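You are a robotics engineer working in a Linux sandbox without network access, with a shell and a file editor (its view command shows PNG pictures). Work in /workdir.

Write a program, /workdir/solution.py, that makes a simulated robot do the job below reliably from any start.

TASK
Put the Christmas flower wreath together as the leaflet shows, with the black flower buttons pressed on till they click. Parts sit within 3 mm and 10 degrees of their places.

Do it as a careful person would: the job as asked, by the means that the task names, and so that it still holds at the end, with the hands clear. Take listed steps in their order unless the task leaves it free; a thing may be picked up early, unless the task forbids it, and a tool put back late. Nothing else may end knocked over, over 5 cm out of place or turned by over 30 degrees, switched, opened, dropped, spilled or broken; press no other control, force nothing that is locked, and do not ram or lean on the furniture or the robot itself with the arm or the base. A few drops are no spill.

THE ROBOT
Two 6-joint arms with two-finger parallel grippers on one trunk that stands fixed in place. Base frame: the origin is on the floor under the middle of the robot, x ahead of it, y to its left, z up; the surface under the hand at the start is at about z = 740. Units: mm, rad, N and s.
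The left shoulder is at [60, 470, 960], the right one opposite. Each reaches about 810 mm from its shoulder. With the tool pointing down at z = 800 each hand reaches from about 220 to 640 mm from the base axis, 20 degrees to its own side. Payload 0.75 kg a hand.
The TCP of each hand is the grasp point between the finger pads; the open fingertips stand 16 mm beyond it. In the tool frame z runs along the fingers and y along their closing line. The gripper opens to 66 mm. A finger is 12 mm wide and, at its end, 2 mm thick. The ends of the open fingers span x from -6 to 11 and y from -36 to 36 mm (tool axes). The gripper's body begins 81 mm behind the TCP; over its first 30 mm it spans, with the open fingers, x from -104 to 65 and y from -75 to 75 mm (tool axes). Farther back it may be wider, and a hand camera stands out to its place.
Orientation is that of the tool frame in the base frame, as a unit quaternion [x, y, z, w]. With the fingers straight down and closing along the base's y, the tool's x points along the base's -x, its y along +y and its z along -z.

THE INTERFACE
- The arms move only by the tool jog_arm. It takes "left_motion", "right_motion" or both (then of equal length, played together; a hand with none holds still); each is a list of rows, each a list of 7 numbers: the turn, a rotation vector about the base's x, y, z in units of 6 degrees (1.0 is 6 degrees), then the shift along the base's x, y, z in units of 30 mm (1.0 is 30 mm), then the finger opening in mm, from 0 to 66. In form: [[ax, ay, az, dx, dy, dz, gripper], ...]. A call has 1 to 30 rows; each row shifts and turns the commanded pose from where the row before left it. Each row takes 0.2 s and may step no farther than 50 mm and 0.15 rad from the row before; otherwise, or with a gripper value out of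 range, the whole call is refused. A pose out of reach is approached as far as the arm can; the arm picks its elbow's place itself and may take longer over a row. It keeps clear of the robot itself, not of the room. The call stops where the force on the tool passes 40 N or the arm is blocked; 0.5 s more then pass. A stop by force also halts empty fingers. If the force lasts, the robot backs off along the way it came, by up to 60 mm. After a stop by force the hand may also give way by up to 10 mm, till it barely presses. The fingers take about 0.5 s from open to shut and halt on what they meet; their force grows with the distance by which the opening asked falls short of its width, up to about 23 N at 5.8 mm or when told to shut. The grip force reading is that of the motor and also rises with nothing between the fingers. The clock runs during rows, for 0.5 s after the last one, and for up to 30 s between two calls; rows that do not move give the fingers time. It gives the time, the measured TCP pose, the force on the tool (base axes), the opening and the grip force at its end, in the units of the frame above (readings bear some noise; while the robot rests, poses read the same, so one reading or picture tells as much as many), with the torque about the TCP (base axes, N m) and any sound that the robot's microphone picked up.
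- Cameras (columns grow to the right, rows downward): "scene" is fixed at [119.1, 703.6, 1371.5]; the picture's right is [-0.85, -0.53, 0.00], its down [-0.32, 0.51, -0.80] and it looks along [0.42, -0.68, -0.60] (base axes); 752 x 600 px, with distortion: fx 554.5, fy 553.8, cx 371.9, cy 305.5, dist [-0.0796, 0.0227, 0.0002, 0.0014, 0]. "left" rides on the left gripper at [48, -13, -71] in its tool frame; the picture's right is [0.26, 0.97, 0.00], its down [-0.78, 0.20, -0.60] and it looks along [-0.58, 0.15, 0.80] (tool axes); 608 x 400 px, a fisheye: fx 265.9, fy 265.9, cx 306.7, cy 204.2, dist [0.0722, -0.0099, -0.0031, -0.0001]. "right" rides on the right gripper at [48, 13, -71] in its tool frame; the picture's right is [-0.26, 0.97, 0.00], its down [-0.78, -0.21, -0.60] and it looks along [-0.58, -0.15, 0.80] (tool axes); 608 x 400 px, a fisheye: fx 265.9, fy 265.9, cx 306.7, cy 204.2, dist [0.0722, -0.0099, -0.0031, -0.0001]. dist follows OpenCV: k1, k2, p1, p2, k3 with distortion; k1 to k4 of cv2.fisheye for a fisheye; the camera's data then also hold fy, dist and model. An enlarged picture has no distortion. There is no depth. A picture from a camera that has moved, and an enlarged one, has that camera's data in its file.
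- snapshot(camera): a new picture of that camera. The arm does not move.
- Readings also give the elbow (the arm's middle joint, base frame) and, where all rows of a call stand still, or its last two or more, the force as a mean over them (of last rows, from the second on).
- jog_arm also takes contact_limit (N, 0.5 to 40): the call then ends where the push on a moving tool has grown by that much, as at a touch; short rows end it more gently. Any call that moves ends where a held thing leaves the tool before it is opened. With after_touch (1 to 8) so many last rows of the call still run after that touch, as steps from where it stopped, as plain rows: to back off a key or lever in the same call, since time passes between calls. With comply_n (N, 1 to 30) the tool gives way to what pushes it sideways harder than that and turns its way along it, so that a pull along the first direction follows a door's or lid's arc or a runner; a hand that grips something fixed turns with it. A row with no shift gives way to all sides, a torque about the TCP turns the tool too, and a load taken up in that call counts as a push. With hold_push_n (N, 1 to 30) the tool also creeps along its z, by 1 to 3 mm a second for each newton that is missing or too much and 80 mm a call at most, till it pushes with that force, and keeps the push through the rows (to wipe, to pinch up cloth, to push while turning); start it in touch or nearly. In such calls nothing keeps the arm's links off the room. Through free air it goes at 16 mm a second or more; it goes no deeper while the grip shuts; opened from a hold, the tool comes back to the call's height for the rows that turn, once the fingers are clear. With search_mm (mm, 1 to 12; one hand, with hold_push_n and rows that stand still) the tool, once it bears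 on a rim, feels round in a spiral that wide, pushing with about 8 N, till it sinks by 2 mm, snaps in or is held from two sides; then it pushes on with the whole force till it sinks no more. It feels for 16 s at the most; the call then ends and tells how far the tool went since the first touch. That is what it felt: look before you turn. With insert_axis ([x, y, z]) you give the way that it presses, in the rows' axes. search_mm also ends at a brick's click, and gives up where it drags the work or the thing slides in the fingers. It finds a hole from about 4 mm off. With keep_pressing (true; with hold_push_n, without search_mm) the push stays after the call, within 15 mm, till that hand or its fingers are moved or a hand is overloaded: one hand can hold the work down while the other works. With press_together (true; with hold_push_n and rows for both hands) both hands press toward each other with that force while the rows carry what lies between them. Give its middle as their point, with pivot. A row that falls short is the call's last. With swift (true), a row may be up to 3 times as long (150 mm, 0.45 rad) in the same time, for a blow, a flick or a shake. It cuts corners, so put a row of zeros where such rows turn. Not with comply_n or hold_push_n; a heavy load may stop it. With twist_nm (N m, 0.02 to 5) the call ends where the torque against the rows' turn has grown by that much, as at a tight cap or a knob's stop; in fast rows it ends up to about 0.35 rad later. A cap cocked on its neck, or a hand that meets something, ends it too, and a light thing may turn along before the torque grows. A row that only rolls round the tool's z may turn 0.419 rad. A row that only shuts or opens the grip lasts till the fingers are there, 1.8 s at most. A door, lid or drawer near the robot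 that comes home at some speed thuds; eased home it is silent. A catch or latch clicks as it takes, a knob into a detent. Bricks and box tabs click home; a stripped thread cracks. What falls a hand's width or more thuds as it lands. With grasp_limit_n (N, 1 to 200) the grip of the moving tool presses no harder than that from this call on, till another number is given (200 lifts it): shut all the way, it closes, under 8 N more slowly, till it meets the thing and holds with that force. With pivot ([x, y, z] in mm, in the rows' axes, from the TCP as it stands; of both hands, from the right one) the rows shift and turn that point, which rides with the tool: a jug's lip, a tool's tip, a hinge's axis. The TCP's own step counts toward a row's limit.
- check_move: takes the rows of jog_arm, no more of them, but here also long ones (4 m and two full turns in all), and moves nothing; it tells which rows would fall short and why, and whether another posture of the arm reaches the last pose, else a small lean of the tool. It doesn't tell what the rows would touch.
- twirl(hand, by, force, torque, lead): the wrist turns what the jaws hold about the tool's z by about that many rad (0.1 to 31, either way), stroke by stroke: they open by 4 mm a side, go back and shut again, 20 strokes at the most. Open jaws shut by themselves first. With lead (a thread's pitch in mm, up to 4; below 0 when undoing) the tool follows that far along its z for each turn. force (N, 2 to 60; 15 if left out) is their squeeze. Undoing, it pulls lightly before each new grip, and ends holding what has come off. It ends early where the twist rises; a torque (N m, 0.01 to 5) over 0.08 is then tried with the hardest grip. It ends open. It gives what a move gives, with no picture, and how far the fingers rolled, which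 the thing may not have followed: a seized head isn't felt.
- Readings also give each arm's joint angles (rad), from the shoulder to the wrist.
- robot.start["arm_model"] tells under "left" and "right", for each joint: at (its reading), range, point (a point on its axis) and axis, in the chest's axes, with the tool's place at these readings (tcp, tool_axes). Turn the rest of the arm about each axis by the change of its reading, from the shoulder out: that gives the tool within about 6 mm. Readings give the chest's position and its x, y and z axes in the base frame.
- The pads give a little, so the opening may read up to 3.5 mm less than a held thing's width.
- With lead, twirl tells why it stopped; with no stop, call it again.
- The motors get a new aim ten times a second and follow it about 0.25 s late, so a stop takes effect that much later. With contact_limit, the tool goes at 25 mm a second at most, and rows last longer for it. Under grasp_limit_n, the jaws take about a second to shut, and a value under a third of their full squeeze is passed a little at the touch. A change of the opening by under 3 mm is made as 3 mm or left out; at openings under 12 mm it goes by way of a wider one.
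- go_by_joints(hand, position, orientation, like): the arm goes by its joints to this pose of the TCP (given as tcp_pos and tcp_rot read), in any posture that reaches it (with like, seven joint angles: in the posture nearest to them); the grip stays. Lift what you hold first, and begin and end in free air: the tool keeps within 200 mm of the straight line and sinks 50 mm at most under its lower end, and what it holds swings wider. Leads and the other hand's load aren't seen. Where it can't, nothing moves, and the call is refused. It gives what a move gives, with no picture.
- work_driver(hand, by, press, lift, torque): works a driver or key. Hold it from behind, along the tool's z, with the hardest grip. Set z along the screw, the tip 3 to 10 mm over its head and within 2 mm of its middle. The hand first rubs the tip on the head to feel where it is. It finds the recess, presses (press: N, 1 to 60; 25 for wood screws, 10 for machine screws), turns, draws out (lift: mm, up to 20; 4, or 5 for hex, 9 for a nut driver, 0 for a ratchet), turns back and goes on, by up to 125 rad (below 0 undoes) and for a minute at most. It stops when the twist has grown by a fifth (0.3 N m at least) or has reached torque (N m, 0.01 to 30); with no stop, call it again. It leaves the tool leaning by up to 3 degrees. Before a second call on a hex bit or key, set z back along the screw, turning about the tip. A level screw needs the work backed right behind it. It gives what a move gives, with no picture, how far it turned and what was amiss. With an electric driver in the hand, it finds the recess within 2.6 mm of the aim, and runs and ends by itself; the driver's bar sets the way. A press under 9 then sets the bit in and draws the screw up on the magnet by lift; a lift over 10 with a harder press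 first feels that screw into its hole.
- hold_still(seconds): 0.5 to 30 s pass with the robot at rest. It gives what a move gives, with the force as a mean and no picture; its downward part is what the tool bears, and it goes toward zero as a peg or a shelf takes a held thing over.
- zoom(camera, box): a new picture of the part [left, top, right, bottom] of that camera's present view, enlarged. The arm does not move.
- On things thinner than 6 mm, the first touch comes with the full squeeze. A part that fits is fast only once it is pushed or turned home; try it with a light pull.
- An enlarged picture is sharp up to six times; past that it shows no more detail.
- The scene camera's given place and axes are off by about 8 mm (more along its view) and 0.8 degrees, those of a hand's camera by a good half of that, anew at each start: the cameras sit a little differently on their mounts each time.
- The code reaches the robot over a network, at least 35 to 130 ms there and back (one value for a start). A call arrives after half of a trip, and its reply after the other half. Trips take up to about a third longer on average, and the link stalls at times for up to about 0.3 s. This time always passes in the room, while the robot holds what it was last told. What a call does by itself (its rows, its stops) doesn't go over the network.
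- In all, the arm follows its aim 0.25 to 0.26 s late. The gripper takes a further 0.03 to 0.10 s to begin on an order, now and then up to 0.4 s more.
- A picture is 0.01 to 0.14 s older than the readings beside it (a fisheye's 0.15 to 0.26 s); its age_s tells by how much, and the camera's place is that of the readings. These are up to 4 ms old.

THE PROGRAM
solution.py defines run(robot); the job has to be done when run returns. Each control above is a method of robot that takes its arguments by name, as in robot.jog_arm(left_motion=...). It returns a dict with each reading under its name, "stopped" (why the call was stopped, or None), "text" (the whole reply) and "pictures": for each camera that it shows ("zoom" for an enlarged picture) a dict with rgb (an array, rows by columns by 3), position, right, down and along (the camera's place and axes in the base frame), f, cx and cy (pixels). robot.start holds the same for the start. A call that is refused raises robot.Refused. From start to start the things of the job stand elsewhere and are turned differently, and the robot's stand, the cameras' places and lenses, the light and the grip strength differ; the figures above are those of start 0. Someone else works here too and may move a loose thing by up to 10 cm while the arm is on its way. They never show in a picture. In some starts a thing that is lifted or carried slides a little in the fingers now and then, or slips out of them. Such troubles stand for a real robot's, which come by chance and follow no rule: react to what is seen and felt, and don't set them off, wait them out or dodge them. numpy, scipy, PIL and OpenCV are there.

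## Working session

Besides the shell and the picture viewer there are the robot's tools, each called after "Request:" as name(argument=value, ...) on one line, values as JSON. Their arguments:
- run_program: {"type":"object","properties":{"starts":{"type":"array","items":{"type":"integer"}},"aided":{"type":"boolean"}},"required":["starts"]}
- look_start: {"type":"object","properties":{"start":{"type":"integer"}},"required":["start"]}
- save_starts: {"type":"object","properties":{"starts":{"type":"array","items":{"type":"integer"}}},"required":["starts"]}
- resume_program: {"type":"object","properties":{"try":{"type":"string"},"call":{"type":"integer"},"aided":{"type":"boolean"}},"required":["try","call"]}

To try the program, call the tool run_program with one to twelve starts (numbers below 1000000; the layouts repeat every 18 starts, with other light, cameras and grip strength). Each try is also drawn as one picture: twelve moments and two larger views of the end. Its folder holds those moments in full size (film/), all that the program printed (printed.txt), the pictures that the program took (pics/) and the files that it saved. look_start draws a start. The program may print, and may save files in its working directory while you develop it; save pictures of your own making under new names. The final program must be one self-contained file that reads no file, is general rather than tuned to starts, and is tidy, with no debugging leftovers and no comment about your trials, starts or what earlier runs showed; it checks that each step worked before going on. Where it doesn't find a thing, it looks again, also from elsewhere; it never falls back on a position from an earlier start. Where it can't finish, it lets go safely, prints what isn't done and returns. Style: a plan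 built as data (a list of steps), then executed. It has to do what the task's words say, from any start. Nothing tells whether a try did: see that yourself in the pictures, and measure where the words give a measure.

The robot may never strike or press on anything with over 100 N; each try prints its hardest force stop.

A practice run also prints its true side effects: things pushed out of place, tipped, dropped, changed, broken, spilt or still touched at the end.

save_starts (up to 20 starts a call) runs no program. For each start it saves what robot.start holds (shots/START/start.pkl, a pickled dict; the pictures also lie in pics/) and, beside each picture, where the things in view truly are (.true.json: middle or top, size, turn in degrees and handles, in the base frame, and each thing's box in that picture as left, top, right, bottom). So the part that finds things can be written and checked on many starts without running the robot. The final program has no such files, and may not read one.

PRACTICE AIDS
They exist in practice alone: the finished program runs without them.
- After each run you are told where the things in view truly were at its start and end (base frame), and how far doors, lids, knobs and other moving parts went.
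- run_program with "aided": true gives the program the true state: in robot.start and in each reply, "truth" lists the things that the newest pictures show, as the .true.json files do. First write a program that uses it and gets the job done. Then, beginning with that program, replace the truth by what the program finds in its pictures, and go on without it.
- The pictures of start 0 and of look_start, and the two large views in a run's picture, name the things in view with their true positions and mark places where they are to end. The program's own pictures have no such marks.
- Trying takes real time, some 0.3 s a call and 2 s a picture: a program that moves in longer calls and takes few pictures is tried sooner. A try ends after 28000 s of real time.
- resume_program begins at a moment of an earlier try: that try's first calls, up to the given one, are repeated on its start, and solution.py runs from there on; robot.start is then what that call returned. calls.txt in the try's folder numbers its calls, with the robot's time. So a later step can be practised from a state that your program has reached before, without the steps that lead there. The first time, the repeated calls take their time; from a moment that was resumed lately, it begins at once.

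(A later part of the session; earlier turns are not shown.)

```bash
cd /workdir; cat src/70_job*
```

```text
# ---------------------------------------------------------------- the job

@dataclass(frozen=True, eq=False)
class Step:
    kind: Kind
    seat: np.ndarray        # the part's pose on the ring
    entry: float            # height of the peg or cup that it goes over
    colour: str = None


def on_pegs(kind, height, turn=0.0, colours=(None,) * 4):
    return [Step(kind, pose(yaw=k * pi / 2) @ pose(RING_MIDDLE, 0, height, turn), PEG_HEIGHT, colour)
            for k, colour in enumerate(colours)]


def on_cups(kind, height):
    return [Step(kind, pose(yaw=(k + 0.5) * pi / 2) @ pose(RING_MIDDLE, 0, height), CUP_HEIGHT) for k in range(4)]


# The leaflet's stages in their order; pegs count anticlockwise from the bow.
PLAN = [
    on_pegs(LEAF, 0, radians(50)),
    on_pegs(FLOWER, 8, colours=("pink", "orange", "teal", "yellow")),
    on_pegs(BUTTON, 16),
    on_cups(COLLAR, 0),
    on_cups(CANDLE, 0),
]
SIDE = {LEAF: "left", FLOWER: "left", BUTTON: "left", COLLAR: "right", CANDLE: "right"}
LOOKOUTS = {
    "left": [(430, 380), (570, 300), (540, 120), (340, 200), (520, 560), (330, 540), (680, 200), (680, 450), (400, 0)],
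    "right": [(400, -270), (520, -230), (470, -480), (340, -120), (560, -50), (320, -420), (660, -300), (400, 0)],
}
RING_LOOKOUTS = [(460, 20), (350, 100), (540, 100), (520, -100), (350, -80)]
PITCH_RANGE = radians([-42, 33])    # of a hand close above the table
MEETING = (380, 0, 1100)            # where one hand passes a part to the other
NUDGES = [(0, 0), (0, 0), (1.3, 0), (-1.3, 0), (0, 1), (0, -1)]     # of the aim, try by try, to put a part on
PATIENCE = 10                       # rounds of work that may pass without a part going on


class Bench:
    """Both arms, the wreath and the loose parts as last seen."""

    def __init__(self, robot):
        self.robot = robot
        self.arms = {side: Arm(robot, side) for side in ("left", "right")}
        self.arm = None
        self.wreath, self.parts = Wreath(), []
        self.held = None        # the part in the hand, with its pose in the hand's frame
        self.leaflets = {}      # as each arm sees it
        self.rubble = []        # low things around the part that is being picked
        self.setbacks = []      # hand poses at which a pick went wrong
        self.stray = None       # where a part has last been dropped or set down
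        self.redone = []        # steps whose parts were found out of place afterwards

    # Getting about

    def obstacles(self, but=None):
        posts = [post for part in self.parts if part is not but for post in part.kind.posts(part.T)]
        if self.arm in self.leaflets:
            posts += self.leaflets[self.arm].posts()
        return posts + ([] if self.wreath.T is None else self.wreath.posts(self.wreath.T))

    def travel(self, goal):
        """Goes to a pose by way of the lowest height that clears everything."""
        arm, start = self.arm, self.arm.pose
        points = hand_points(arm.opening)
        if self.held:
            points = np.vstack([points] + [apply(self.held.T, body[::5]) for body in self.held.kind.bodies()])
        posts = [post for post in self.obstacles() if post[3] > TABLE + 60]
        hang = -min(apply(T, points)[:, 2].min() - T[2, 3] for T in (start, goal))
        for height in TABLE + hang + np.array([55, 80, 100, 125, 160]):
            a, b = (raised(T, max(height - T[2, 3], 0)) for T in (start, goal))
            if min(clearance(apply(T, points), posts) for T in arm.sweep(a, b, 20)) > 18:
                break
        if not arm.move(a, b, goal):
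            raise Trouble("the arm was stopped on its way")
        arm.renew_aim()

    def park(self):
        self.travel(self.arm.rest)

    def use(self, arm):
        if arm is not self.arm:
            self.park()
            self.arm = arm
            self.find_ring()

    def view_of(self, place, distance=340):
        """A picture of a place, from farther off where the hand needs the room."""
        for extra in range(0, 101, 20):
            goal = self.arm.vantage(np.r_[place[:2], TABLE], distance + extra)
            if clearance(apply(goal, hand_points(OPEN)), self.obstacles()) > 25:
                break
        self.travel(goal)
        return self.past_held(self.arm.look())

    def past_held(self, view):
        return view.without(self.held.kind.bodies(), self.arm.pose @ self.held.T) if self.held else view

    def prepare(self):
        for arm in self.arms.values():
            self.arm = arm
            for y in (arm.shoulder[1], 0.6 * arm.shoulder[1], 0.3 * arm.shoulder[1]):
                self.travel(pose(330, y, 985))
                if arm.calibrate() > 0.7:
                    break
            else:
                raise Trouble(f"the {arm.side} camera does not show the fingers")
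            self.park()
        self.find_ring()
        for side in ("right", "left"):
            self.use(self.arms[side])
            self.leaflets[self.arm] = Leaflet([self.view_of(self.wreath.T[:2, 3] + (90, y)) for y in (-60, 60)])
            self.restock()

    # The ring

    def note_ring(self, found, view):
        self.wreath.T = self.arm.learn_level(found, RING_TOP, view)

    def find_ring(self):
        """Finds the ring from high up; the first time, also its bow."""
        known = self.wreath.T is not None
        places = [self.wreath.T[:2, 3], *RING_LOOKOUTS] if known else RING_LOOKOUTS
        for place in places:
            view = self.view_of(place)
            found = self.wreath.search(view, place, 200)
            if not found:
                continue
            turn = bow_turn(view, found.T)
            if known or turn is not None:
                found.T = found.T @ (np.eye(4) if turn is None else turn)
                self.note_ring(found, view)
                return view
        raise Trouble("the ring is not to be seen")

    def see_ring(self, view, doubt):
        """Follows the ring in a close view; tells how far it lay from where it was expected."""
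        before = self.wreath.T
        found = self.wreath.track(view, doubt)
        if not found:
            return np.inf
        self.note_ring(found, view)
        return apart(before, self.wreath.T)

    def sight_ring(self, places):
        """Looks at places around the ring. Yields each view that shows it, with the hand's and the ring's pose."""
        for place in places:
            view = self.view_of(place, 360)
            found = self.wreath.search(view, self.wreath.T[:2, 3], 120)
            if found:
                self.note_ring(found, view)
                yield view, self.arm.pose, self.wreath.T

    def survey_floor(self):
        """Maps the bare table around the ring from several sides."""
        arm, wreath = self.arm, self.wreath
        centre = wreath.T[:2, 3]
        sides = (130, 2 * pi / 3), (200, 0.3), (130, -2 * pi / 3), (60, pi)
        sights = list(self.sight_ring(centre - r * unit(arm.bearing(centre) + angle) for r, angle in sides))
        if len(sights) < 2:
            raise Trouble("the table around the ring is not to be seen")
        before = arm.pose
        arm.learn_twist([(hand[:2, 3], ring[:2, 3]) for _, hand, ring in sights])
        wreath.T = arm.pose @ inv(before) @ wreath.T
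        level = pose(*wreath.T[:2, 3], RING_TOP, heading(wreath.T))
        floor = Floor(level[:2, 3])
        floor.trust(flat(level), RING_OUTER + 22)
        floor.trust(flat(level @ pose(130)), 50)
        for extra in range(3, -1, -1):
            for view, _, ring in sights:
                view.T = level @ inv(ring) @ view.T
                floor.add(view.without(wreath.bodies(), level))
            spot = floor.blind_spot(230)
            if spot is None or not extra:
                break
            note('blind',spot)  #DEV
            sights = self.sight_ring([spot])
        floor.close()
        dev_floor(floor,level)  #DEV
        return floor

    def slide_ring(self, grip, slide):
        """Takes the band between the fingers and slides the ring over the table."""
        arm, wreath = self.arm, self.wreath
        arm.opening = OPEN
        self.travel(raised(wreath.T @ grip, 55))
        if self.see_ring(arm.look(), 8) > 20 or not arm.reaches(wreath.T @ grip):
            raise Trouble("the ring has been moved")
        arm.land(wreath.T @ grip, 2)
        arm.grip(SHUT)
        note('band gap',arm.gap)  #DEV
        if abs(arm.gap - (RING_OUTER - RING_INNER - 1.5)) > 3.5:
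            raise Trouble("the fingers missed the ring")
        start, (x, y, turn) = upright(wreath.T), slide
        pieces = int(max(np.hypot(x, y) / 70, abs(turn) / radians(25))) + 1
        lag = np.zeros(6)
        for piece in range(pieces + 1):
            hold = inv(upright(wreath.T)) @ arm.pose
            marks = [start @ pose(k * x, k * y, 0.5, k * turn)
                     for k in np.minimum((piece + np.array([0.33, 0.67, 1])) / pieces, 1)]
            path = [moved(mark @ hold, lag) for mark in marks]
            if not all(map(arm.reaches, path)) or abs(wrap(heading(hold) - heading(grip))) > radians(18):
                break
            arm.move(*path, pace=12)
            wreath.T = arm.pose @ inv(hold)
            note('slid',ps(wreath.T),ps(marks[-1])[[0,1,5]],arm.gap)  #DEV
            found = wreath.track(arm.look(), 8)
            if not found:
                break
            wreath.T = found.T
            lag[:2] = np.clip(lag[:2] + 0.7 * offset(marks[-1], wreath.T)[:2], -6, 6)
            if piece == pieces - 1 and apart(marks[-1], wreath.T) < 3:
                break
        self.let_go(OPEN, 55)
        if self.see_ring(arm.look(), 8) == np.inf:
            self.find_ring()

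    def distance_to(self, step):
        return norm((self.wreath.T @ step.seat)[:2, 3] - self.arm.shoulder[:2])

    def slants_for(self, step):
        """The slants of the hand with which the arm reaches a seat."""
        return [slant for slant in step.kind.slants if self.distance_to(step) < seat_reach(slant) + 12]

    def bring_ring(self, steps):
        """Slides and turns the ring until the arm reaches as many of the seats as it can."""
        arm, floor = self.arm, self.survey_floor()
        arms = sorted(self.arms.values(), key=lambda other: other is not arm)
        for _ in range(6):
            plan = plan_slide(floor, self.wreath, arms, [s.seat for s in steps], seat_reach(steps[0].kind.slants[0]))
            if plan is None:
                break
            mover, grip, slide = plan
            self.use(mover)
            self.slide_ring(grip, slide)
            self.use(arm)

    def next_seat(self, steps):
        """The step to do next, with its seat brought within reach.

        A candle keeps the hand from the band beside it, so all cups are brought near beforehand
        where that can be done, and the farthest is filled first.
        """
        kind = steps[0].kind

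        def handy():
            return [step for step in steps if kind.slants[0] in self.slants_for(step)]

        if len(handy()) < (len(steps) if kind is CANDLE else 1):
            self.bring_ring(steps)
        steps = [step for step in steps if self.slants_for(step)]
        if not steps:
            raise Trouble("the ring cannot be brought within reach")
        return (max if kind is CANDLE else min)(steps, key=self.distance_to)

    # Loose parts

    def sight_parts(self, view, kind, place, half, z, askew):
        """The loose parts of a kind around a place; askew: also such as have fallen."""
        count = 30 if kind is BUTTON else 8
        parts = find_parts(view, kind, place, half, z, count, askew)
        if askew and kind is CANDLE:
            for T in [part.T for part in parts] + [self.wreath.T @ s.seat for s in self.wreath.done if s.kind is kind]:
                view = view.without(kind.bodies(), T)
            parts += fallen_candles(view.without([BOW], self.wreath.T), place, half)
        return [part for part in parts if not self.is_on_wreath(part, view)]

    def take_stock(self, place, kinds, distance=340, askew=False):
        arm, leaflet = self.arm, self.leaflets[self.arm]
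        view = self.view_of(place, distance).without(leaflet.bodies(), leaflet.T)
        for kind in kinds:
            for part in self.sight_parts(view, kind, place, 260, kind.rests[0], askew):
                if norm(part.T[:2, 3] - arm.shoulder[:2]) < FARTHEST:
                    part.side = arm.side
                    if any(step.colour == part.colour for step in self.wreath.done):
                        part.colour = None
                    self.parts = [p for p in self.parts if p.kind is not kind or apart(p.T, part.T) > 22] + [part]

    def restock(self):
        """Looks anew at the parts on this arm's side."""
        side = self.arm.side
        kinds = {step.kind for stage in PLAN for step in stage if step not in self.wreath.done}
        self.parts = [part for part in self.parts if part.side != side]
        for place in LOOKOUTS[side][:2]:
            self.take_stock(place, [kind for kind in SIDE if kind in kinds and SIDE[kind] == side])

    def is_on_wreath(self, part, view):
        """Whether what was seen is a mounted part, or a cup that looks like a button."""
        kind, eye = part.kind, view.T[:3, 3]
        steps = self.wreath.done + on_cups(CANDLE, 0) if kind is BUTTON else [
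            step for step in self.wreath.done if step.kind is kind]
        sight = (kind.middle(part.T) - eye) / norm(kind.middle(part.T) - eye)
        return any(norm(np.cross(kind.middle(self.wreath.T @ step.seat) - eye, sight)) < 20 for step in steps)

    def loose(self, steps):
        return [p for p in self.parts if any(p.kind is s.kind and p.colour in (None, s.colour) for s in steps)]

    def source(self, steps):
        """The loose part to take next for one of the steps; the arms look about where none is known."""
        kind = steps[0].kind
        for side in sorted(LOOKOUTS, key=lambda side: side != SIDE[kind]):
            for place in LOOKOUTS[side]:
                if not self.loose(steps):
                    self.use(self.arms[side])
                    self.take_stock(place, [kind], askew=True)
        if not self.loose(steps):
            raise Trouble(f"no loose {kind.name} is to be seen")

        def rank(part):
            near = self.arms[part.side].shoulder[:2] if self.stray is None else self.stray
            return sum(apart(part.T, T) < 35 for T in self.setbacks), norm(part.T[:2, 3] - near)
        return min(self.loose(steps), key=rank)

    def strain(self, T, points, posts, taking):
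        """How awkward a hand pose is: infinite where it is out of reach or collides."""
        arm, now = self.arm, self.arm.pose
        if not arm.reaches(T, FULL_REACH - 4):
            return np.inf
        room = clearance(apply(T, points), posts[norm(posts[:, :2] - T[:2, 3], axis=1) < 220])
        turning = abs(arm.roll(T)) + 6 * norm(lean(T)) + 2 * norm(offset(T, now)[3:]) * (apart(T, now) < 60)
        stretching = max(0, arm.stretch(T) - 545) / 12 + 8 * max(0, 0.6 - arm.wrist(T)[0])
< truncated lines 324-449 >
...al, spots[worth.argmax()].imag])

    def set_down(self, pitch=None):
        """Puts the held part on the table with the hand at that pitch, or else upright."""
        arm, held, kind = self.arm, self.held, self.held.kind
        spot = self.free_spot()
        if pitch is None:
            pitch = -np.arctan2(held.T[0, 2], held.T[2, 2])
            pitch = pitch if kind is CANDLE else np.clip(wrap(pitch, pi), *PITCH_RANGE)
        tilted = pose(pitch=pitch) @ held.T
        middle, bottom = kind.middle(tilted), apply(tilted, np.vstack(kind.bodies()))[:, 2].min()
        hands = [pose(*spot, TABLE, k * pi / 12) @ pose(-middle[0], -middle[1], -bottom, 0, pitch) for k in range(24)]
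        self.rubble, self.setbacks = [], []
        strains = [self.best_pose([hand], OPEN)[1] for hand in hands]
        if min(strains) == np.inf:
            raise Trouble(f"there is no room to set the {kind.name} down")
        rests = [Part(kind, kind.settled(hand @ held.T, pi), held.colour, arm.side) for hand in hands]
        k = np.argmin([strain + self.best_grip(rest, kind.slants)[2] for strain, rest in zip(strains, rests)])
        hand = hands[k]
        note('set down',np.degrees(pitch),ps(hand),ps(rests[k].T))  #DEV
        self.travel(raised(hand, 40))
        arm.land(raised(hand, 8), 2)
        arm.sink(24, 6, 2)
        arm.push(-4)
        self.parts.append(rests[k])
        self.stray = spot
        self.let_go(opening_for(kind), kind.height + 25)

    def meet(self, taker, grip):
        """Closes a hand in on the part that the other one holds out, and grips it.

        Gives the part as that hand holds it, or None.
        """
        kind, T, miss = self.held.kind, self.arm.pose @ self.held.T, np.zeros(6)
        taker.opening, part = OPEN, None
        for distance in (110, 50, 22, 0):
            aim = moved(T @ grip @ pose(z=distance), -miss)
            if not taker.move(aim, pace=12 if part else 25):
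                return None
            miss, view = offset(taker.pose, aim), taker.look()
            if not part:
                level = copy.copy(view)
                level.T = inv(T) @ view.T
                part = next((p for z in (0, -25, 25) for p in find_parts(level, kind, (0, 0), 60, z, 3, True)), None)
                if not part:
                    return None
                T = T @ min((part.T @ turn for turn in kind.turns()), key=lambda T: abs(heading(T)))
            found = refit(kind, T, view, 6, tilt=0.06)
            note('meet',distance,miss[:3],np.degrees(miss[3:]),ps(inv(found.T@grip)@taker.pose),found.quality)  #DEV
            if found.quality < kind.least:
                return None
            T = found.T
        part.T = inv(taker.pose) @ T
        taker.grip(SHUT)
        note('gap',taker.gap)  #DEV
        return part if -4.5 < taker.gap - kind.width < 6 else None

    def turn_over(self):
        """Passes a flat part to the other hand, which takes it by its face and sets it down."""
        giver, held, kind = self.arm, self.held, self.held.kind
        taker = next(arm for arm in self.arms.values() if arm is not giver)
        tips = np.array([(0, kind.width / 2, 0), (0, -kind.width / 2, 0)])
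        grips = [turn @ grip @ pose(kind.aside, 0, -3) for turn in kind.turns() for grip in kind.grips]
        grips = [grip for grip in grips if norm(apply(held.T @ grip, tips)[:, None] - tips, axis=2).min() > 17]
        offers = [pose(*MEETING, np.sign(giver.shoulder[1]) * pi / 2, pi / 2) @ pose(yaw=k * pi / 12) for k in range(24)]
        _, k, j = min((max(giver.winding(offer), taker.winding(offer @ held.T @ grip)), k, j)
                      for k, offer in enumerate(offers) for j, grip in enumerate(grips))
        self.travel(offers[k])
        taken = self.meet(taker, grips[j])
        idle = giver if taken else taker
        idle.grip(OPEN)
        idle.move(idle.pose @ pose(z=80), idle.rest)
        if not taken:
            raise Trouble(f"the {kind.name} was not passed on")
        self.arm, self.held = taker, taken
        self.find_ring()
        self.set_down()

    # Mounting

    def hand_at(self, step):
        """The hand's poses that put the held part on a seat."""
        return [self.wreath.T @ step.seat @ turn @ inv(self.held.T) for turn in step.kind.turns()]

    def observe(self, doubt, whole=True):
        """Measures the held part and the ring; tells whether the ring is where it was expected."""
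        view = self.arm.look()
        self.see_held(view, whole)
        return self.see_ring(self.past_held(view), doubt) < 15

    def insert(self, step, nudge):
        """Lines the held part up over its seat and lowers it. Tells whether it has gone on."""
        arm, kind = self.arm, step.kind
        rise = step.entry - step.seat[2, 3]

        def goal():
            return min(self.hand_at(step), key=lambda T: norm(offset(T, arm.pose)[3:])) @ pose(*nudge)

        def misfit():
            error = offset(arm.pose @ self.held.T, goal() @ self.held.T)
            note('misfit',rot(-UP*heading(arm.pose))@error[:3],np.degrees(error[3:]))  #DEV
            return error

        for attempt in range(4):
            arm.land(raised(goal(), rise + 4), 0.6, self.held.T[:3, 3])
            if not self.observe(1):
                return False
            error = misfit()
            if norm(error[:2]) < 0.8 + 0.2 * attempt and norm(error[3:]) < 0.04:
                break
        else:
            return False
        arm.sounds.clear()
        arm.sink(error[2] + (-2 if kind is BUTTON else 2), 9, 6)
        self.observe(1, whole=False)
        error = misfit()
        if norm(error[:2]) < 3 and error[2] < 5.5:
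            return True
        arm.move(raised(goal(), rise + 8), pace=6)
        return False

    def place(self, step):
        arm, kind = self.arm, step.kind
        for attempt, nudge in enumerate(NUDGES):
            hand, strain = self.best_pose(self.hand_at(step), kind.width + 8)
            if strain == np.inf:
                raise Trouble("the seat is out of reach")
            self.travel(raised(hand, step.entry - step.seat[2, 3] + 32 + 25 * (attempt % 3)))
            if not self.observe(6):
                self.find_ring()
            elif self.insert(step, nudge):
                break
        else:
            raise Trouble(f"the {kind.name} does not go on")
        if kind is BUTTON:
            self.press()
        self.let_go(kind.width + 10, max(35, kind.height - kind.grips[0][2, 3] + 12))
        if kind is BUTTON:
            self.click_home(step)
        self.check(step)

    def has_clicked(self):
        return self.arm.sounds[-1:] not in ([], ["pop"])

    def press(self):
        """Presses down harder and harder until it clicks, then takes the push back."""
        arm, depth = self.arm, 0
        while depth < 60 and not self.has_clicked():
            force = arm.push(2.5)
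            depth += 2.5
            note('push',depth,force,ps(arm.pose))  #DEV
            if force > 36 or arm.reply["stopped"]:
                break
        if not arm.reply["stopped"]:
            arm.push(-depth)

    def click_home(self, step):
        """Presses with shut fingertips on a button that sits on its peg and has not clicked."""
        arm = self.arm
        for _ in range(3):
            if self.has_clicked():
                return
            arm.grip(SHUT)
            self.see_ring(arm.look(), 1.5)
            top = apply(self.wreath.T @ step.seat, UP * (BUTTON.height + 6))
            arm.land(pose(*top, heading(arm.pose)), 0.8)
            self.press()
            self.let_go(opening_for(BUTTON), 30)

    def is_seated(self, step, view):
        kind, seat = step.kind, self.wreath.T @ step.seat
        found = refit(kind, seat, view, 3)
        error = offset(found.T, seat)
        note('CHECK',step.kind.name,ps(inv(seat)@found.T),found.quality,round(found.support))  #DEV
        seen = found.quality > kind.least and found.support > 30
        sunk = abs(error[2]) < (6.5 if kind is CANDLE else 2.8)
        return seen and sunk and norm(error[:2]) < 2.8 and norm(error[3:]) < radians(8)

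    def inspect(self, step):
        """Looks closely at a seat, if need be from several sides, for its part sitting there."""
        for shift in (0, 40, -40):
            seat = (self.wreath.T @ step.seat)[:2, 3]
            view = self.view_of(seat + shift * unit(self.arm.bearing(seat) + 2), 205)
            if self.see_ring(view, 6) == np.inf:
                self.find_ring()
            elif self.is_seated(step, view):
                return True
        return False

    def take_back(self, step):
        self.wreath.done.remove(step)
        self.stray = (self.wreath.T @ step.seat)[:2, 3]
        raise Trouble(f"the {step.kind.name} does not sit in its place")

    def check(self, step):
        """Counts a step as done if its part has clicked home, or is seen to sit in its place."""
        self.wreath.done.append(step)
        if step.kind is BUTTON:
            seated = self.has_clicked()
        else:
            view = self.arm.look()
            seated = self.see_ring(view, 1.5) < np.inf and self.is_seated(step, view) or self.inspect(step)
        if not seated:
            self.take_back(step)
        self.stray, self.setbacks = None, []

    def review(self):
        """Makes sure that the parts which lie open on the wreath still sit in their places."""
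        tops = {tuple(step.seat[:2, 3].round()): step for step in self.wreath.done}
        steps = [step for step in tops.values() if step.kind is not BUTTON and self.redone.count(step) < 2]
        if not steps:
            return
        view = self.view_of(self.wreath.T[:2, 3], 250)
        if self.see_ring(view, 8) == np.inf:
            view = self.find_ring()
        note('REVIEW')  #DEV
        for step in [step for step in steps if not self.is_seated(step, view)]:
            if not self.inspect(step):
                self.redone.append(step)
                self.take_back(step)

    # The course of the work

    def advance(self, todo):
        """Mounts one of the parts that are still to go on, or lays it better for that."""
        self.use(self.arms[self.source(todo).side])
        step = self.next_seat([step for step in todo if any(p.side == self.arm.side for p in self.loose([step]))])
        note('STEP',step.kind.name,step.colour,ps(step.seat),self.distance_to(step))  #DEV
        part = self.source([step])
        try:
            pitch = self.pick(part, step)
        except Trouble:
            self.setbacks.append(frame(self.arm.pose[:3, :3], part.T[:3, 3]))
            raise
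        if pitch is not None:
            self.set_down(pitch)
        elif part.face_down:
            self.turn_over()
        else:
            self.place(step)

    def empty_hand(self):
        arm = self.arm
        if self.held and arm.gap > 5:
            arm.move(raised(arm.pose, 40), pace=8)
            try:
                self.set_down()
            except Trouble as trouble:
                note('TROUBLE in set_down',trouble)  #DEV
                if arm.gap > 5:
                    arm.sink(arm.pose[2, 3] - TABLE, 5, 5)
        if self.held:
            self.stray = arm.pose[:2, 3]
        self.let_go(min(max(arm.opening, arm.gap + 14), OPEN), 40 * (arm.pose[2, 3] < TABLE + 120))

    def recover(self, kind):
        """After a setback: frees the hand and looks at everything anew."""
        self.empty_hand()
        self.find_ring()
        self.restock()
        if self.stray is not None:
            self.take_stock(self.stray, [kind], 260, askew=True)
        self.review()

    def withdraw(self):
        """Leaves both hands empty and clear of the work."""
        try:
            self.empty_hand()
            self.park()
        except (Trouble, self.robot.Refused) as trouble:
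            print(f"The {self.arm.side} arm is not parked, because {trouble}.")

    def due(self, plan):
        """The steps still to do in the first stage that is not complete."""
        missing = ([step for step in stage if step not in self.wreath.done] for stage in plan)
        return next(filter(None, missing), [])

    def work_through(self, plan):
        most, idle, trouble = 0, 0, None
        while todo := self.due(plan):
            if idle == PATIENCE:
                raise trouble or Trouble(f"the {todo[0].kind.name} will not stand up")
            try:
                if trouble:
                    self.recover(todo[0].kind)
                trouble = None
                self.advance(todo)
                if all(step in self.wreath.done for step in todo):
                    self.review()
            except Trouble as setback:
                note('TROUBLE',setback)  #DEV
                trouble = setback
            idle = 0 if len(self.wreath.done) > most else idle + 1
            most = max(most, len(self.wreath.done))


def grip_choices(part, slants):
    """Sets of hand poses on a part, the best first, each with the pitch to set the part down with.

    A pitch of None means that the part can be taken on from that grip. A part that is far off is
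    first brought near. A round one that lies, or stands on its head, is tipped up a quarter turn
    at a time.
    """
    kind = part.kind
    T, slants = (raised(kind.turned_over(part.T), -0.5), (0,)) if part.face_down else (part.T, slants)

    def standing(*pitches):
        return [T @ turn @ grip @ pose(z=6, pitch=pitch) @ pose(z=-6)
                for turn in kind.turns() for grip in kind.grips for pitch in pitches]

    def tipped(yaws, pitch):
        waist = apply(T, UP * max(6, kind.grips[0][2, 3]))
        return [pose(*waist, yaw, radians(pitch)) @ pose(z=6 - kind.radius) for yaw in yaws]

    if kind.symmetry or T[2, 2] > 0.7:
        yield standing(*-radians(slants)), None
        for pitch in radians([0, -15, -30, -42]):
            yield standing(pitch), pitch
        return
    head = np.arctan2(T[1, 2], T[0, 2])
    fore, back = ([head], [head + pi]) if T[2, 2] > -0.7 else [np.arange(24) * pi / 12] * 2
    for taken, left in kind.tips:
        yield tipped(fore if taken > left else back, taken), radians(left)
    for pitch in (0, -15, 15, -30, 30, -42):
        yield tipped([*fore, *back], pitch), radians(pitch)


def seat_reach(slant):
    return 548 + WRIST[2] * np.sin(radians(slant))


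def opening_for(kind):
    return min(kind.width + (12 if kind is BUTTON else 16), OPEN)


def run(robot):
    bench = Bench(robot)
    try:
        bench.prepare()
        bench.work_through(PLAN)
    except (Trouble, robot.Refused) as trouble:
        print(f"Stopped, because {trouble}.")
    bench.withdraw()
    missing = [step for stage in PLAN for step in stage if step not in bench.wreath.done]
    for step in missing:
        print(f"Not mounted: {step.colour or 'a'} {step.kind.name}")
    if not missing:
        print("The wreath is complete.")
```

```bash
cd /workdir; sed -n 315,455p src/70_job.py
```

```text
    def strain(self, T, points, posts, taking):
        """How awkward a hand pose is: infinite where it is out of reach or collides."""
        arm, now = self.arm, self.arm.pose
        if not arm.reaches(T, FULL_REACH - 4):
            return np.inf
        room = clearance(apply(T, points), posts[norm(posts[:, :2] - T[:2, 3], axis=1) < 220])
        turning = abs(arm.roll(T)) + 6 * norm(lean(T)) + 2 * norm(offset(T, now)[3:]) * (apart(T, now) < 60)
        stretching = max(0, arm.stretch(T) - 545) / 12 + 8 * max(0, 0.6 - arm.wrist(T)[0])
        tried = taking * sum(apart(T, other) < 35 and norm(offset(T, other)[3:]) < 0.3 for other in self.setbacks)
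        return np.inf if room < -1 else 2 * max(0, 6 - room) + turning + stretching + 4 * tried

    def best_pose(self, poses, opening, but=None):
        """Of several hand poses the least awkward one, with its strain; but: the part to be taken."""
        points, posts = hand_points(opening), np.array(self.obstacles(but) + (self.rubble if but else []))
        strains = [self.strain(T, points, posts, bool(but)) for T in poses]
        return poses[np.argmin(strains)], min(strains)

    def best_grip(self, part, slants):
        """A hand pose on a part, the pitch to set it down with if it has to be laid anew, and the strain."""
        for rank, (grips, pitch) in enumerate(grip_choices(part, slants)):
            hand, strain = self.best_pose(grips, opening_for(part.kind), part)
            if strain < np.inf:
                return hand, pitch, strain + 5 * rank
        return None, None, 1000

    def choose_grip(self, part, slants):
        hand, pitch, strain = self.best_grip(part, slants)
        note('pose cost',strain,pitch)  #DEV
        if hand is None:
            raise Trouble(f"the {part.kind.name} is out of reach")
        return hand, pitch

    def close_view(self, kind, T):
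        return self.arm.look(kind.middle(T), 20) if kind is BUTTON else self.arm.look()

    def see_part(self, part):
        """Finds a part anew near its last place, and what lies around it."""
        arm, kind, view = self.arm, part.kind, self.arm.look()
        place = kind.middle(part.T)
        for askew, z in product((False, True), (place[2] - kind.height / 2, *kind.rests)):
            near = self.sight_parts(view, kind, place, 25, z, askew)
            if near:
                break
        else:
            raise Trouble(f"the {kind.name} is not where it was")
        nearest = min(near, key=lambda other: norm(kind.middle(other.T)[:2] - place[:2]))
        T, part.colour = nearest.T, nearest.colour
        if kind is BUTTON:
            found = button_pose(self.close_view(kind, T), kind.middle(T))
        else:
            leaning = [kind.tilted(T, np.r_[0.22 * u, 0]) for u in unit(np.arange(6) * pi / 3)]
            found = refit_or(kind, T, leaning, view, 6, whole=T[2, 2] < 0.7)
        note('see',ps(found.T),found.quality,found.doubt)  #DEV
        if found.quality < kind.least:
            raise Trouble(f"what looked like a {kind.name} is none")
        on_stand = kind is not BUTTON and abs(found.T[2, 3] - kind.rests[0]) < 6 and norm(lean(found.T)) < 0.06
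        if on_stand and kind.symmetry:
            found.T = arm.learn_level(found, STAND, view)
        part.T = kind.settled(found.T)
        if not on_stand:
            points = grid(kind.middle(part.T), kind.width / 2 + 28, kind.middle(part.T)[2] - 4, 0.8)
            around = view.without([body * (1.1, 1.1, 1) for body in kind.bodies()], part.T)
            self.rubble = [(x, y, 0, z + 5) for x, y, z in points[clutter(around, points, sharp=True)[1]][::3]]

    def see_held(self, view, whole=True):
        """Measures how the held part sits in the hand, where it may have slid or turned."""
        arm, held, kind = self.arm, self.held, self.held.kind
        if kind is BUTTON:
            view = self.close_view(BUTTON, arm.pose @ held.T)
        slid = [arm.pose @ pose(x, 0, z, pitch=pitch) @ held.T
                for x, z in ((0, 0), (0, -6), (5, -3), (-5, -3)) for pitch in (0, -0.25, 0.25)]
        found = refit_or(kind, arm.pose @ held.T, slid, view, 2, whole)
        note('held',ps(inv(arm.pose)@found.T),found.quality,'gap',arm.gap)  #DEV
        if found.quality < kind.least or arm.gap < 5:
            raise Trouble(f"the {kind.name} is not in the hand")
        held.T = inv(arm.pose) @ found.T

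    def pick(self, part, step):
        """Picks a part up for a step. Gives the pitch to set it down with, if it has to be laid anew."""
        arm, kind, slants = self.arm, part.kind, self.slants_for(step)
        arm.opening, self.rubble = OPEN, []
        hand, pitch = self.choose_grip(part, slants)

        def hover():
            rise = kind.middle(part.T)[2] + kind.height / 2 + kind.hover - hand[2, 3]
            back = hand @ pose(z=rise / hand[2, 2])
            return back if arm.reaches(back) else raised(hand, rise)

        for _ in range(3):
            self.travel(hover())
            self.see_part(part)
            if part.colour not in (None, step.colour):
                raise Trouble(f"what looked like the {step.colour} flower is {part.colour}")
            hand, pitch = self.choose_grip(part, slants)
            if apart(hover(), arm.pose) < 14 and norm(offset(hand, arm.pose)[3:]) < 0.4:
                break
        grip, arm.opening = inv(part.T) @ hand, opening_for(kind)
        for _ in range(3):
            arm.land(part.T @ grip, 1.2)
            beside = [pose(*2.5 * u) @ part.T for u in unit(np.arange(6) * pi / 3)]
            found = refit_or(kind, part.T, beside, self.close_view(kind, part.T), 3, whole=part.T[2, 2] < 0.7)
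            error = offset(found.T @ grip, arm.pose)
            note('at grip',error[:3],np.degrees(error[3:]),found.quality)  #DEV
            if found.quality < kind.least * 0.9:
                raise Trouble(f"the {kind.name} is not between the fingers")
            part.T = kind.settled(found.T)
            if norm(error[:2]) < 2 and abs(error[2]) < 1.5:
                break
        arm.grip(SHUT)
        note('gap',arm.gap)  #DEV
        if not -4.5 < arm.gap - kind.width < 2:
            raise Trouble(f"the fingers missed the {kind.name}")
        self.parts.remove(part)
        self.held = Part(kind, inv(arm.pose) @ part.T, part.colour)
        arm.move(raised(arm.pose, 20), raised(arm.pose, 35), pace=8)
        return pitch

    def let_go(self, opening, rise):
        self.arm.grip(opening)
        self.held = None
        self.arm.move(raised(self.arm.pose, rise), pace=12)

    def free_spot(self):
        """A bare place on the table, on the outer side of this arm's board."""
        outward = np.sign(self.arm.shoulder[1])
        floor = Floor((440, outward * 580))
        for x in (570, 460, 350):
            floor.add(self.view_of((x, outward * 580), 300))
        floor.close()
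        spots = np.add.outer(np.arange(370, 521, 10), 1j * outward * np.arange(400, 671, 10)).ravel()
        worth = np.minimum(floor.room(spots), 80) - abs(spots - complex(420, outward * 520)) / 10
        dev_floor(floor,None)  #DEV
        note('spot',spots[worth.argmax()],floor.room(spots)[worth.argmax()])  #DEV
        return np.array([spots[worth.argmax()].real, spots[worth.argmax()].imag])

    def set_down(self, pitch=None):
        """Puts the held part on the table with the hand at that pitch, or else upright."""
        arm, held, kind = self.arm, self.held, self.held.kind
        spot = self.free_spot()
        if pitch is None:
```

```bash
cd /workdir; cat src/10_head.py src/20_shapes.py
```

```text
"""Puts the Christmas flower wreath together.

Everything is measured with the hand cameras, by fitting edge models of the ring and the parts.
The ring is slid and turned on the table so that each peg or cup comes within reach of the arm
that has its part. Units are mm and rad. A hand's frame lies between its fingertips, with z up
along the fingers, y along their closing line and x away from the camera.
"""
import copy
import re
from dataclasses import dataclass
from itertools import product
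from typing import Callable

import cv2
import numpy as np
from numpy import pi, radians
from numpy.linalg import norm
from scipy import ndimage
from scipy.spatial.transform import Rotation

TABLE, BOARD, STAND = 740.0, 748.0, 756.0      # heights at which parts rest
UP = np.array([0.0, 0.0, 1.0])


class Trouble(Exception):
    """A step did not go as meant."""


# ---------------------------------------------------------------- poses

def rot(vector):
    return cv2.Rodrigues(np.array(vector, float))[0]


def rotvec(matrix):
    return Rotation.from_matrix(matrix).as_rotvec()


def frame(axes, origin):
    T = np.eye(4)
    T[:3, :3], T[:3, 3] = axes, origin
    return T


def pose(x=0.0, y=0.0, z=0.0, yaw=0.0, pitch=0.0):
    return frame(rot(UP * yaw) @ rot([0, pitch, 0]), (x, y, z))


def inv(T):
    return frame(T[:3, :3].T, -T[:3, :3].T @ T[:3, 3])


def apply(T, points):
    return np.asarray(points) @ T[:3, :3].T + T[:3, 3]


def raised(T, height):
    return pose(z=height) @ T


def offset(T, origin):
    """Shift and turn, in base axes, that lead from the pose origin to T."""
    return np.r_[T[:3, 3] - origin[:3, 3], rotvec(T[:3, :3] @ origin[:3, :3].T)]


def moved(T, step):
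    return frame(rot(step[3:]) @ T[:3, :3], T[:3, 3] + step[:3])


def lean(T):
    """The level rotation vector that takes the vertical to the z axis of T."""
    axis = np.cross(UP, T[:3, 2])
    return axis * np.arctan2(norm(axis), T[2, 2]) / (norm(axis) + 1e-12)


def heading(T):
    axes = rot(-lean(T)) @ T[:3, :3]
    return np.arctan2(axes[1, 0], axes[0, 0])


def upright(T):
    return pose(*T[:3, 3], heading(T))


def wrap(angle, period=2 * pi):
    return (angle + period / 2) % period - period / 2


def unit(angle):
    return np.stack([np.cos(angle), np.sin(angle)], -1)


def apart(A, B):
    """Distance of two poses, seen from above."""
    return norm(A[:2, 3] - B[:2, 3])


# ---------------------------------------------------------------- edge models
# A model maps the camera's place, in the thing's frame, to rows of visible edge points:
# point, tangent, outward normal, colour step from outside to inside (zero: any), weight.

ANY = np.zeros(3)
BRIGHT = np.ones(3) / 3 ** 0.5
GREEN = np.array([-1, 1, 0]) / 2 ** 0.5
RED = -GREEN
WAX = np.array([0.45, -0.89, 0])


def edges(points, tangent, normal, shade, weight=1.0):
    columns = [np.broadcast_to(c, (len(points), 3)) for c in (points, tangent, normal, shade)]
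    return np.column_stack(columns + [np.broadcast_to(weight, len(points))])


def line(a, b, normal, shade, count, weight=1.0):
    along = np.subtract(b, a)
    points = a + (np.arange(count)[:, None] + 0.5) / count * along
    return edges(points, along / norm(along), normal, shade, weight)


def circle(radius, count, centre=(0, 0)):
    """A flat curve, as rows of x, y and normal; a negative radius makes a hole."""
    u = unit((np.arange(count) + 0.5) * 2 * pi / count)
    return np.c_[centre + abs(radius) * u, np.sign(radius) * u]


def polyline(corners, count):
    corners = np.array(corners, float)
    steps = np.diff(corners, axis=0)
    length = np.r_[0, np.cumsum(norm(steps, axis=1))]
    s = (np.arange(count) + 0.5) * length[-1] / count
    t = steps[np.searchsorted(length, s) - 1]
    return np.c_[np.interp(s, length, corners[:, 0]), np.interp(s, length, corners[:, 1]),
                 t[:, ::-1] * [1, -1] / norm(t, axis=1)[:, None]]


def stroke(a, b, width, count):
    middle = polyline([a, b], count)
    return np.vstack([np.c_[middle[:, :2] + s * middle[:, 2:] * width / 2, s * middle[:, 2:]]
                      for s in (1, -1)])


def repeated(times, *curves, mirror=True):
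    c = np.vstack(curves)
    if mirror:
        c = np.r_[c, c * [1, -1, 1, -1]]
    turns = [rot(UP * 2 * pi * i / times)[:2, :2].T for i in range(times)]
    return np.vstack([np.c_[c[:, :2] @ R, c[:, 2:] @ R] for R in turns])


def rim(curve, z, shade, weight=1.0):
    zero = np.zeros(len(curve))
    return edges(np.c_[curve[:, :2], zero + z], np.c_[-curve[:, 3], curve[:, 2], zero],
                 np.c_[curve[:, 2:], zero], shade, weight)


def facing(curve, eye):
    """Cosine between the wall under a curve and the line of sight."""
    to_eye = eye[:2] - curve[:, :2]
    return (to_eye * curve[:, 2:]).sum(1) / np.sqrt((to_eye ** 2).sum(1) + eye[2] ** 2)


def plate(curve, bottom, top, eye, shade=BRIGHT):
    f = facing(curve, eye)
    return np.r_[rim(curve, top, np.where(f[:, None] > 0.05, shade, ANY),
                     np.where(abs(f - 0.03) < 0.06, 0.3, 1.0)),
                 rim(curve, bottom, ANY, (f > 0.2) * 0.3)]


def flanks(centre, radius, bottom, top, eye, shade, count, weight=1.0):
    """The two outlines of an upright cylinder."""
    to_eye = eye[:2] - centre
    half = np.arccos(min(radius / (norm(to_eye) + 1e-9), 1))
    weight *= norm(to_eye) > radius + 0.12 * eye[2]
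    return np.vstack([line(np.r_[centre + radius * u, bottom], np.r_[centre + radius * u, top],
                           np.r_[u, 0], shade, count, weight)
                      for u in unit(np.arctan2(to_eye[1], to_eye[0]) + np.array([half, -half]))])


def behind(rows, eye, posts):
    """The rows that the upright cylinders (x, y, radius, top) do not hide."""
    posts = np.reshape(posts, (-1, 4))
    ray = ((eye[:2] - rows[:, :2]) @ (1, 1j))[:, None]
    start = (rows[:, :2] @ (1, 1j))[:, None] - posts[:, :2] @ (1, 1j)
    end = (posts[:, 3] - rows[:, 2:3]) / (eye[2] - rows[:, 2:3])
    t = np.clip(-(start * ray.conj()).real / (abs(ray) ** 2 + 1e-9), 0, np.maximum(end, 0))
    return rows[((end < 1e-3) | (abs(start + t * ray) > posts[:, 2])).all(1)]


def lathe(profile):
    u = unit(np.arange(48) * pi / 24)
    return np.vstack([np.c_[r * u, np.full(48, z)] for r, z in profile])


def silhouette(body, eye, shade, count):
    """The outline of a convex body, given as points."""
    middle = body.mean(0)
    ahead = (middle - eye) / norm(middle - eye)
    right = np.cross(ahead, [0.6, 0.8, 0])
    rays = body - eye
    uv = rays @ np.c_[right, np.cross(ahead, right)] / (rays @ ahead)[:, None]
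    hull = cv2.convexHull(np.float32(uv * 1e3), returnPoints=False).ravel()
    hull = np.r_[hull, hull[0]]
    length = np.r_[0, np.cumsum(norm(np.diff(uv[hull], axis=0), axis=1))]
    s = (np.arange(count) + 0.5) * length[-1] / count
    points = np.stack([np.interp(s, length, c) for c in body[hull].T], 1)
    tangent = np.diff(body[hull], axis=0)[np.searchsorted(length, s) - 1]
    normal = np.cross(tangent, points - eye)
    normal *= (np.sign((normal * (points - middle)).sum(1)) / norm(normal, axis=1))[:, None]
    return edges(points, tangent / norm(tangent, axis=1)[:, None], normal, shade)


LEAF_OUTLINE = repeated(2, polyline(
    [(38.5, 0), (37.4, 2.44), (35, 5.15), (31.2, 8.37), (27.1, 10.76), (23, 12.39), (18.4, 13),
     (14.7, 12.66), (10.5, 11.23), (8, 9.6)], 24))
LEAF_VEINS = np.r_[
    repeated(2, *[stroke((x + 1.5, 1.6), (x + 6, 6.5), 0.55, 3) for x in (12, 18, 24)]),
    repeated(2, stroke((13, 0), (35, 0), 0.85, 10), mirror=False)]
LEAF_SLOT = repeated(2, polyline([(0, 3.38), (6.4, 3.38)], 5), polyline([(6.95, 2.9), (6.95, 0)], 3))

PETAL = np.linspace(0, 1.52, 20)
FLOWER_OUTLINE = repeated(5, polyline((14.6, 0) + unit(PETAL) * (10.4, 9.5), 11))
FLOWER_STROKES = np.r_[
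    repeated(5, stroke(9.3 * unit(radians(16)), 15.5 * unit(radians(16)), 1.36, 3)),
    repeated(5, stroke((9.3, 0), (19, 0), 1.36, 5), [(8.3, 0, -1, 0), (19.8, 0, 1, 0)], mirror=False)]

BERRY = 20.62 * unit(pi / 6)
COLLAR_OUTLINE = repeated(
    6, polyline([(29.5, 0), (28.7, 1.82), (26.3, 3.44), (24.3, 6.81)], 7),
    polyline([(24.1, 6.81), (21.9, 5.4)], 2),
    polyline(BERRY + 3.87 * unit(radians(np.linspace(-40, 30, 6))), 3))
COLLAR_BERRIES = repeated(6, circle(3.21, 14, BERRY), mirror=False)
COLLAR_VEINS = repeated(6, stroke((19, 0), (28, 0), 0.7, 5), mirror=False)

BUTTON_PROFILE = np.array([(3.2, 1.3), (4.5, 0), (8, 0), (8, 9.6), (7.2, 12.2), (4.1, 14.2), (0.3, 14.7)])
BUTTON_BODY = lathe(BUTTON_PROFILE)
CANDLE_RADIUS, CANDLE_TOP = 10.4, 70.5
CANDLE_PROFILE = np.array([(CANDLE_RADIUS, 0), (CANDLE_RADIUS, CANDLE_TOP), (8.2, 72.3), (2, 72.3)])
FLAME_BODY = lathe([(2, 73), (4.05, 78.2), (3.15, 85.3), (0.55, 92.9)])


def leaf_edges(eye):
    if eye[2] < 0:
        hub = circle(10.5, 40)
        return np.r_[plate(LEAF_OUTLINE, 4.5, 0, eye), plate(hub[abs(hub[:, 0]) < 6], 8, 0, eye),
                     rim(LEAF_SLOT, 0, BRIGHT)]
    blade = np.r_[plate(LEAF_OUTLINE, 0, 4.5, eye), rim(LEAF_VEINS, 4.5, BRIGHT, 0.6)]
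    return np.r_[behind(blade, eye, [(0, 0, 11, 8)]), rim(LEAF_SLOT, 8, BRIGHT),
                 rim(circle(10.5, 40), 8, ANY, 0.5)]


def flower_edges(eye):
    if eye[2] < 0:
        return np.r_[plate(FLOWER_OUTLINE, 8, 3.5, eye), rim(circle(11, 40), 0, ANY, 0.7),
                     rim(circle(-4.15, 20), 0, BRIGHT)]
    return np.r_[plate(FLOWER_OUTLINE, 3.5, 8, eye), rim(FLOWER_STROKES, 8, BRIGHT, 0.7),
                 rim(circle(-4.15, 20), 8, ANY)]


def collar_edges(eye):
    if eye[2] < 0:
        return np.r_[plate(COLLAR_OUTLINE, 6.5, 2, eye), rim(circle(17.3, 48), 0, GREEN)]
    holly = np.r_[plate(COLLAR_OUTLINE, 2, 6.5, eye, GREEN), rim(COLLAR_BERRIES, 6.5, RED),
                  rim(COLLAR_VEINS, 6.5, BRIGHT, 0.7)]
    hub = np.r_[circle(17.3, 48), circle(-14.8, 48)]
    return np.r_[behind(holly, eye, [(0, 0, 17.8, 10)]),
                 rim(hub, 10, BRIGHT, (facing(hub, eye) > 0.08) * 0.5)]


def creases(profile, eye):
    """The circles at the corners of a turned body's profile, but for the last, where they show."""
    rows, before = [], False
    for (r, z), (dr, dz) in zip(profile, np.diff(profile, axis=0)):
        curve = circle(r, 32)
        sight = eye - np.c_[curve[:, :2], np.full(len(curve), z)]
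        after = (dz * (sight[:, :2] * curve[:, 2:]).sum(1) - dr * sight[:, 2]) > 0.1 * np.hypot(dr, dz) * norm(eye)
        rows.append(rim(curve, z, ANY, after | before))
        before = after
    return np.vstack(rows)


def button_outline(eye):
    return silhouette(BUTTON_BODY, eye, -BRIGHT, 60)


def button_edges(eye):
    return np.r_[button_outline(eye), creases(BUTTON_PROFILE[0 if eye[2] < 0 else 2:6], eye)]


def whole_candle_edges(eye, shade=RED):
    flame = silhouette(FLAME_BODY, eye, ANY, 30)
    corners = behind(creases(CANDLE_PROFILE, eye), eye, [(0, 0, 4.8, 88)])
    corners[corners[:, 2] == 0, 9:12] = shade
    return np.r_[flanks(np.zeros(2), CANDLE_RADIUS, 1, CANDLE_TOP - 2, eye, shade, 36),
                 flame[flame[:, 2] > 75], corners]


def candle_edges(eye):
    """A candle with its foot hidden in a holder or a cup."""
    rows = whole_candle_edges(eye, WAX)
    return rows[rows[:, 2] > 20]


RING_TOP, RING_OUTER, RING_INNER, RING_MIDDLE = TABLE + 14, 122.4, 72.3, 97.5
PEGS = RING_MIDDLE * unit(radians([0, 90, 180, 270]))
CUPS = RING_MIDDLE * unit(radians([45, 135, 225, 315]))
PEG_HEIGHT, CUP_HEIGHT = 24.4, 16.0
BOW = np.array([(x, y, z) for x in (118, 147) for y in (-31, 31) for z in (-14, 0)])


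def band_edges(eye):
    curve = np.r_[circle(RING_OUTER, 240), circle(-RING_INNER, 150)]
    f = facing(curve, eye)
    return np.r_[rim(curve, 0, np.where(f[:, None] > 0, GREEN, -BRIGHT), abs(f - 0.04) > 0.06),
                 rim(curve, TABLE - RING_TOP, -BRIGHT, (f > 0.1) * 0.3)]


def cup_edges(eye):
    rows = []
    for cup in CUPS:
        wall, bore = circle(13.3, 40, cup), circle(-11, 32, cup)
        rows += [rim(wall, CUP_HEIGHT, np.where(facing(wall, eye)[:, None] > -0.6, BRIGHT, ANY)),
                 rim(bore, CUP_HEIGHT - 1, BRIGHT, (facing(bore, eye) > -0.5) * 0.5)]
    return np.vstack(rows)


def peg_edges(peg, eye):
    tip = circle(2.95, 12, peg)
    return np.r_[flanks(peg, 2.95, 9, PEG_HEIGHT - 4, eye, RED, 6),
                 rim(tip, PEG_HEIGHT - 2, BRIGHT, facing(tip, eye) > -0.45)]


def finger_point(gap, side, far, outer, height):
    """A point on one of the four long edges of a finger."""
    x = 4.9 + 0.375 * height if far else -4.9 - 0.185 * height
    y = gap / 2 + (1.9 + 0.45 * height if outer else 0.103 * height - 0.17)
    return np.array([x, side * y, height])


def finger_edges(gap, eye):
    rows = []
    for side in (1, -1):
        def at(far, outer, height):
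            return finger_point(gap, side, far, outer, height)
        inside_seen = float(gap / 2 - side * eye[1] > 4)
        rows += [line(at(0, 1, 1), at(0, 1, 22), (-1, side, -0.5), -BRIGHT, 20),
                 line(at(1, 0, 1), at(1, 0, 55), (1, 0, 0), -BRIGHT, 30, inside_seen),
                 line(at(0, 0, 0) + (1, 0, 0), at(1, 0, 0) - (1, 0, 0), -UP, -BRIGHT, 12, inside_seen),
                 line(at(0, 0, 0), at(0, 1, 0), -UP, -BRIGHT, 2, 0.5)]
    return np.vstack(rows)


def finger_bodies(gap):
    """Convex pieces of the fingers, as points: the wedge, its knuckle and its base."""
    bodies = []
    for side in (1, -1):
        bodies.append([finger_point(gap, side, far, outer, h)
                       for far in (0, 1) for outer in (0, 1) for h in np.linspace(0, 70, 15)])
        across = side * (gap / 2 + np.linspace(6.9, 27, 4))
        bodies.append([(x, y, z) for x, z in circle(10.4, 16, (-12.7, 65.4))[:, :2] for y in across])
        bodies.append([(x, y * 1.04, z) for x in (-12.7, 0, 26.6) for y in across for z in (70, 85)])
    return [np.array(body) for body in bodies]
```

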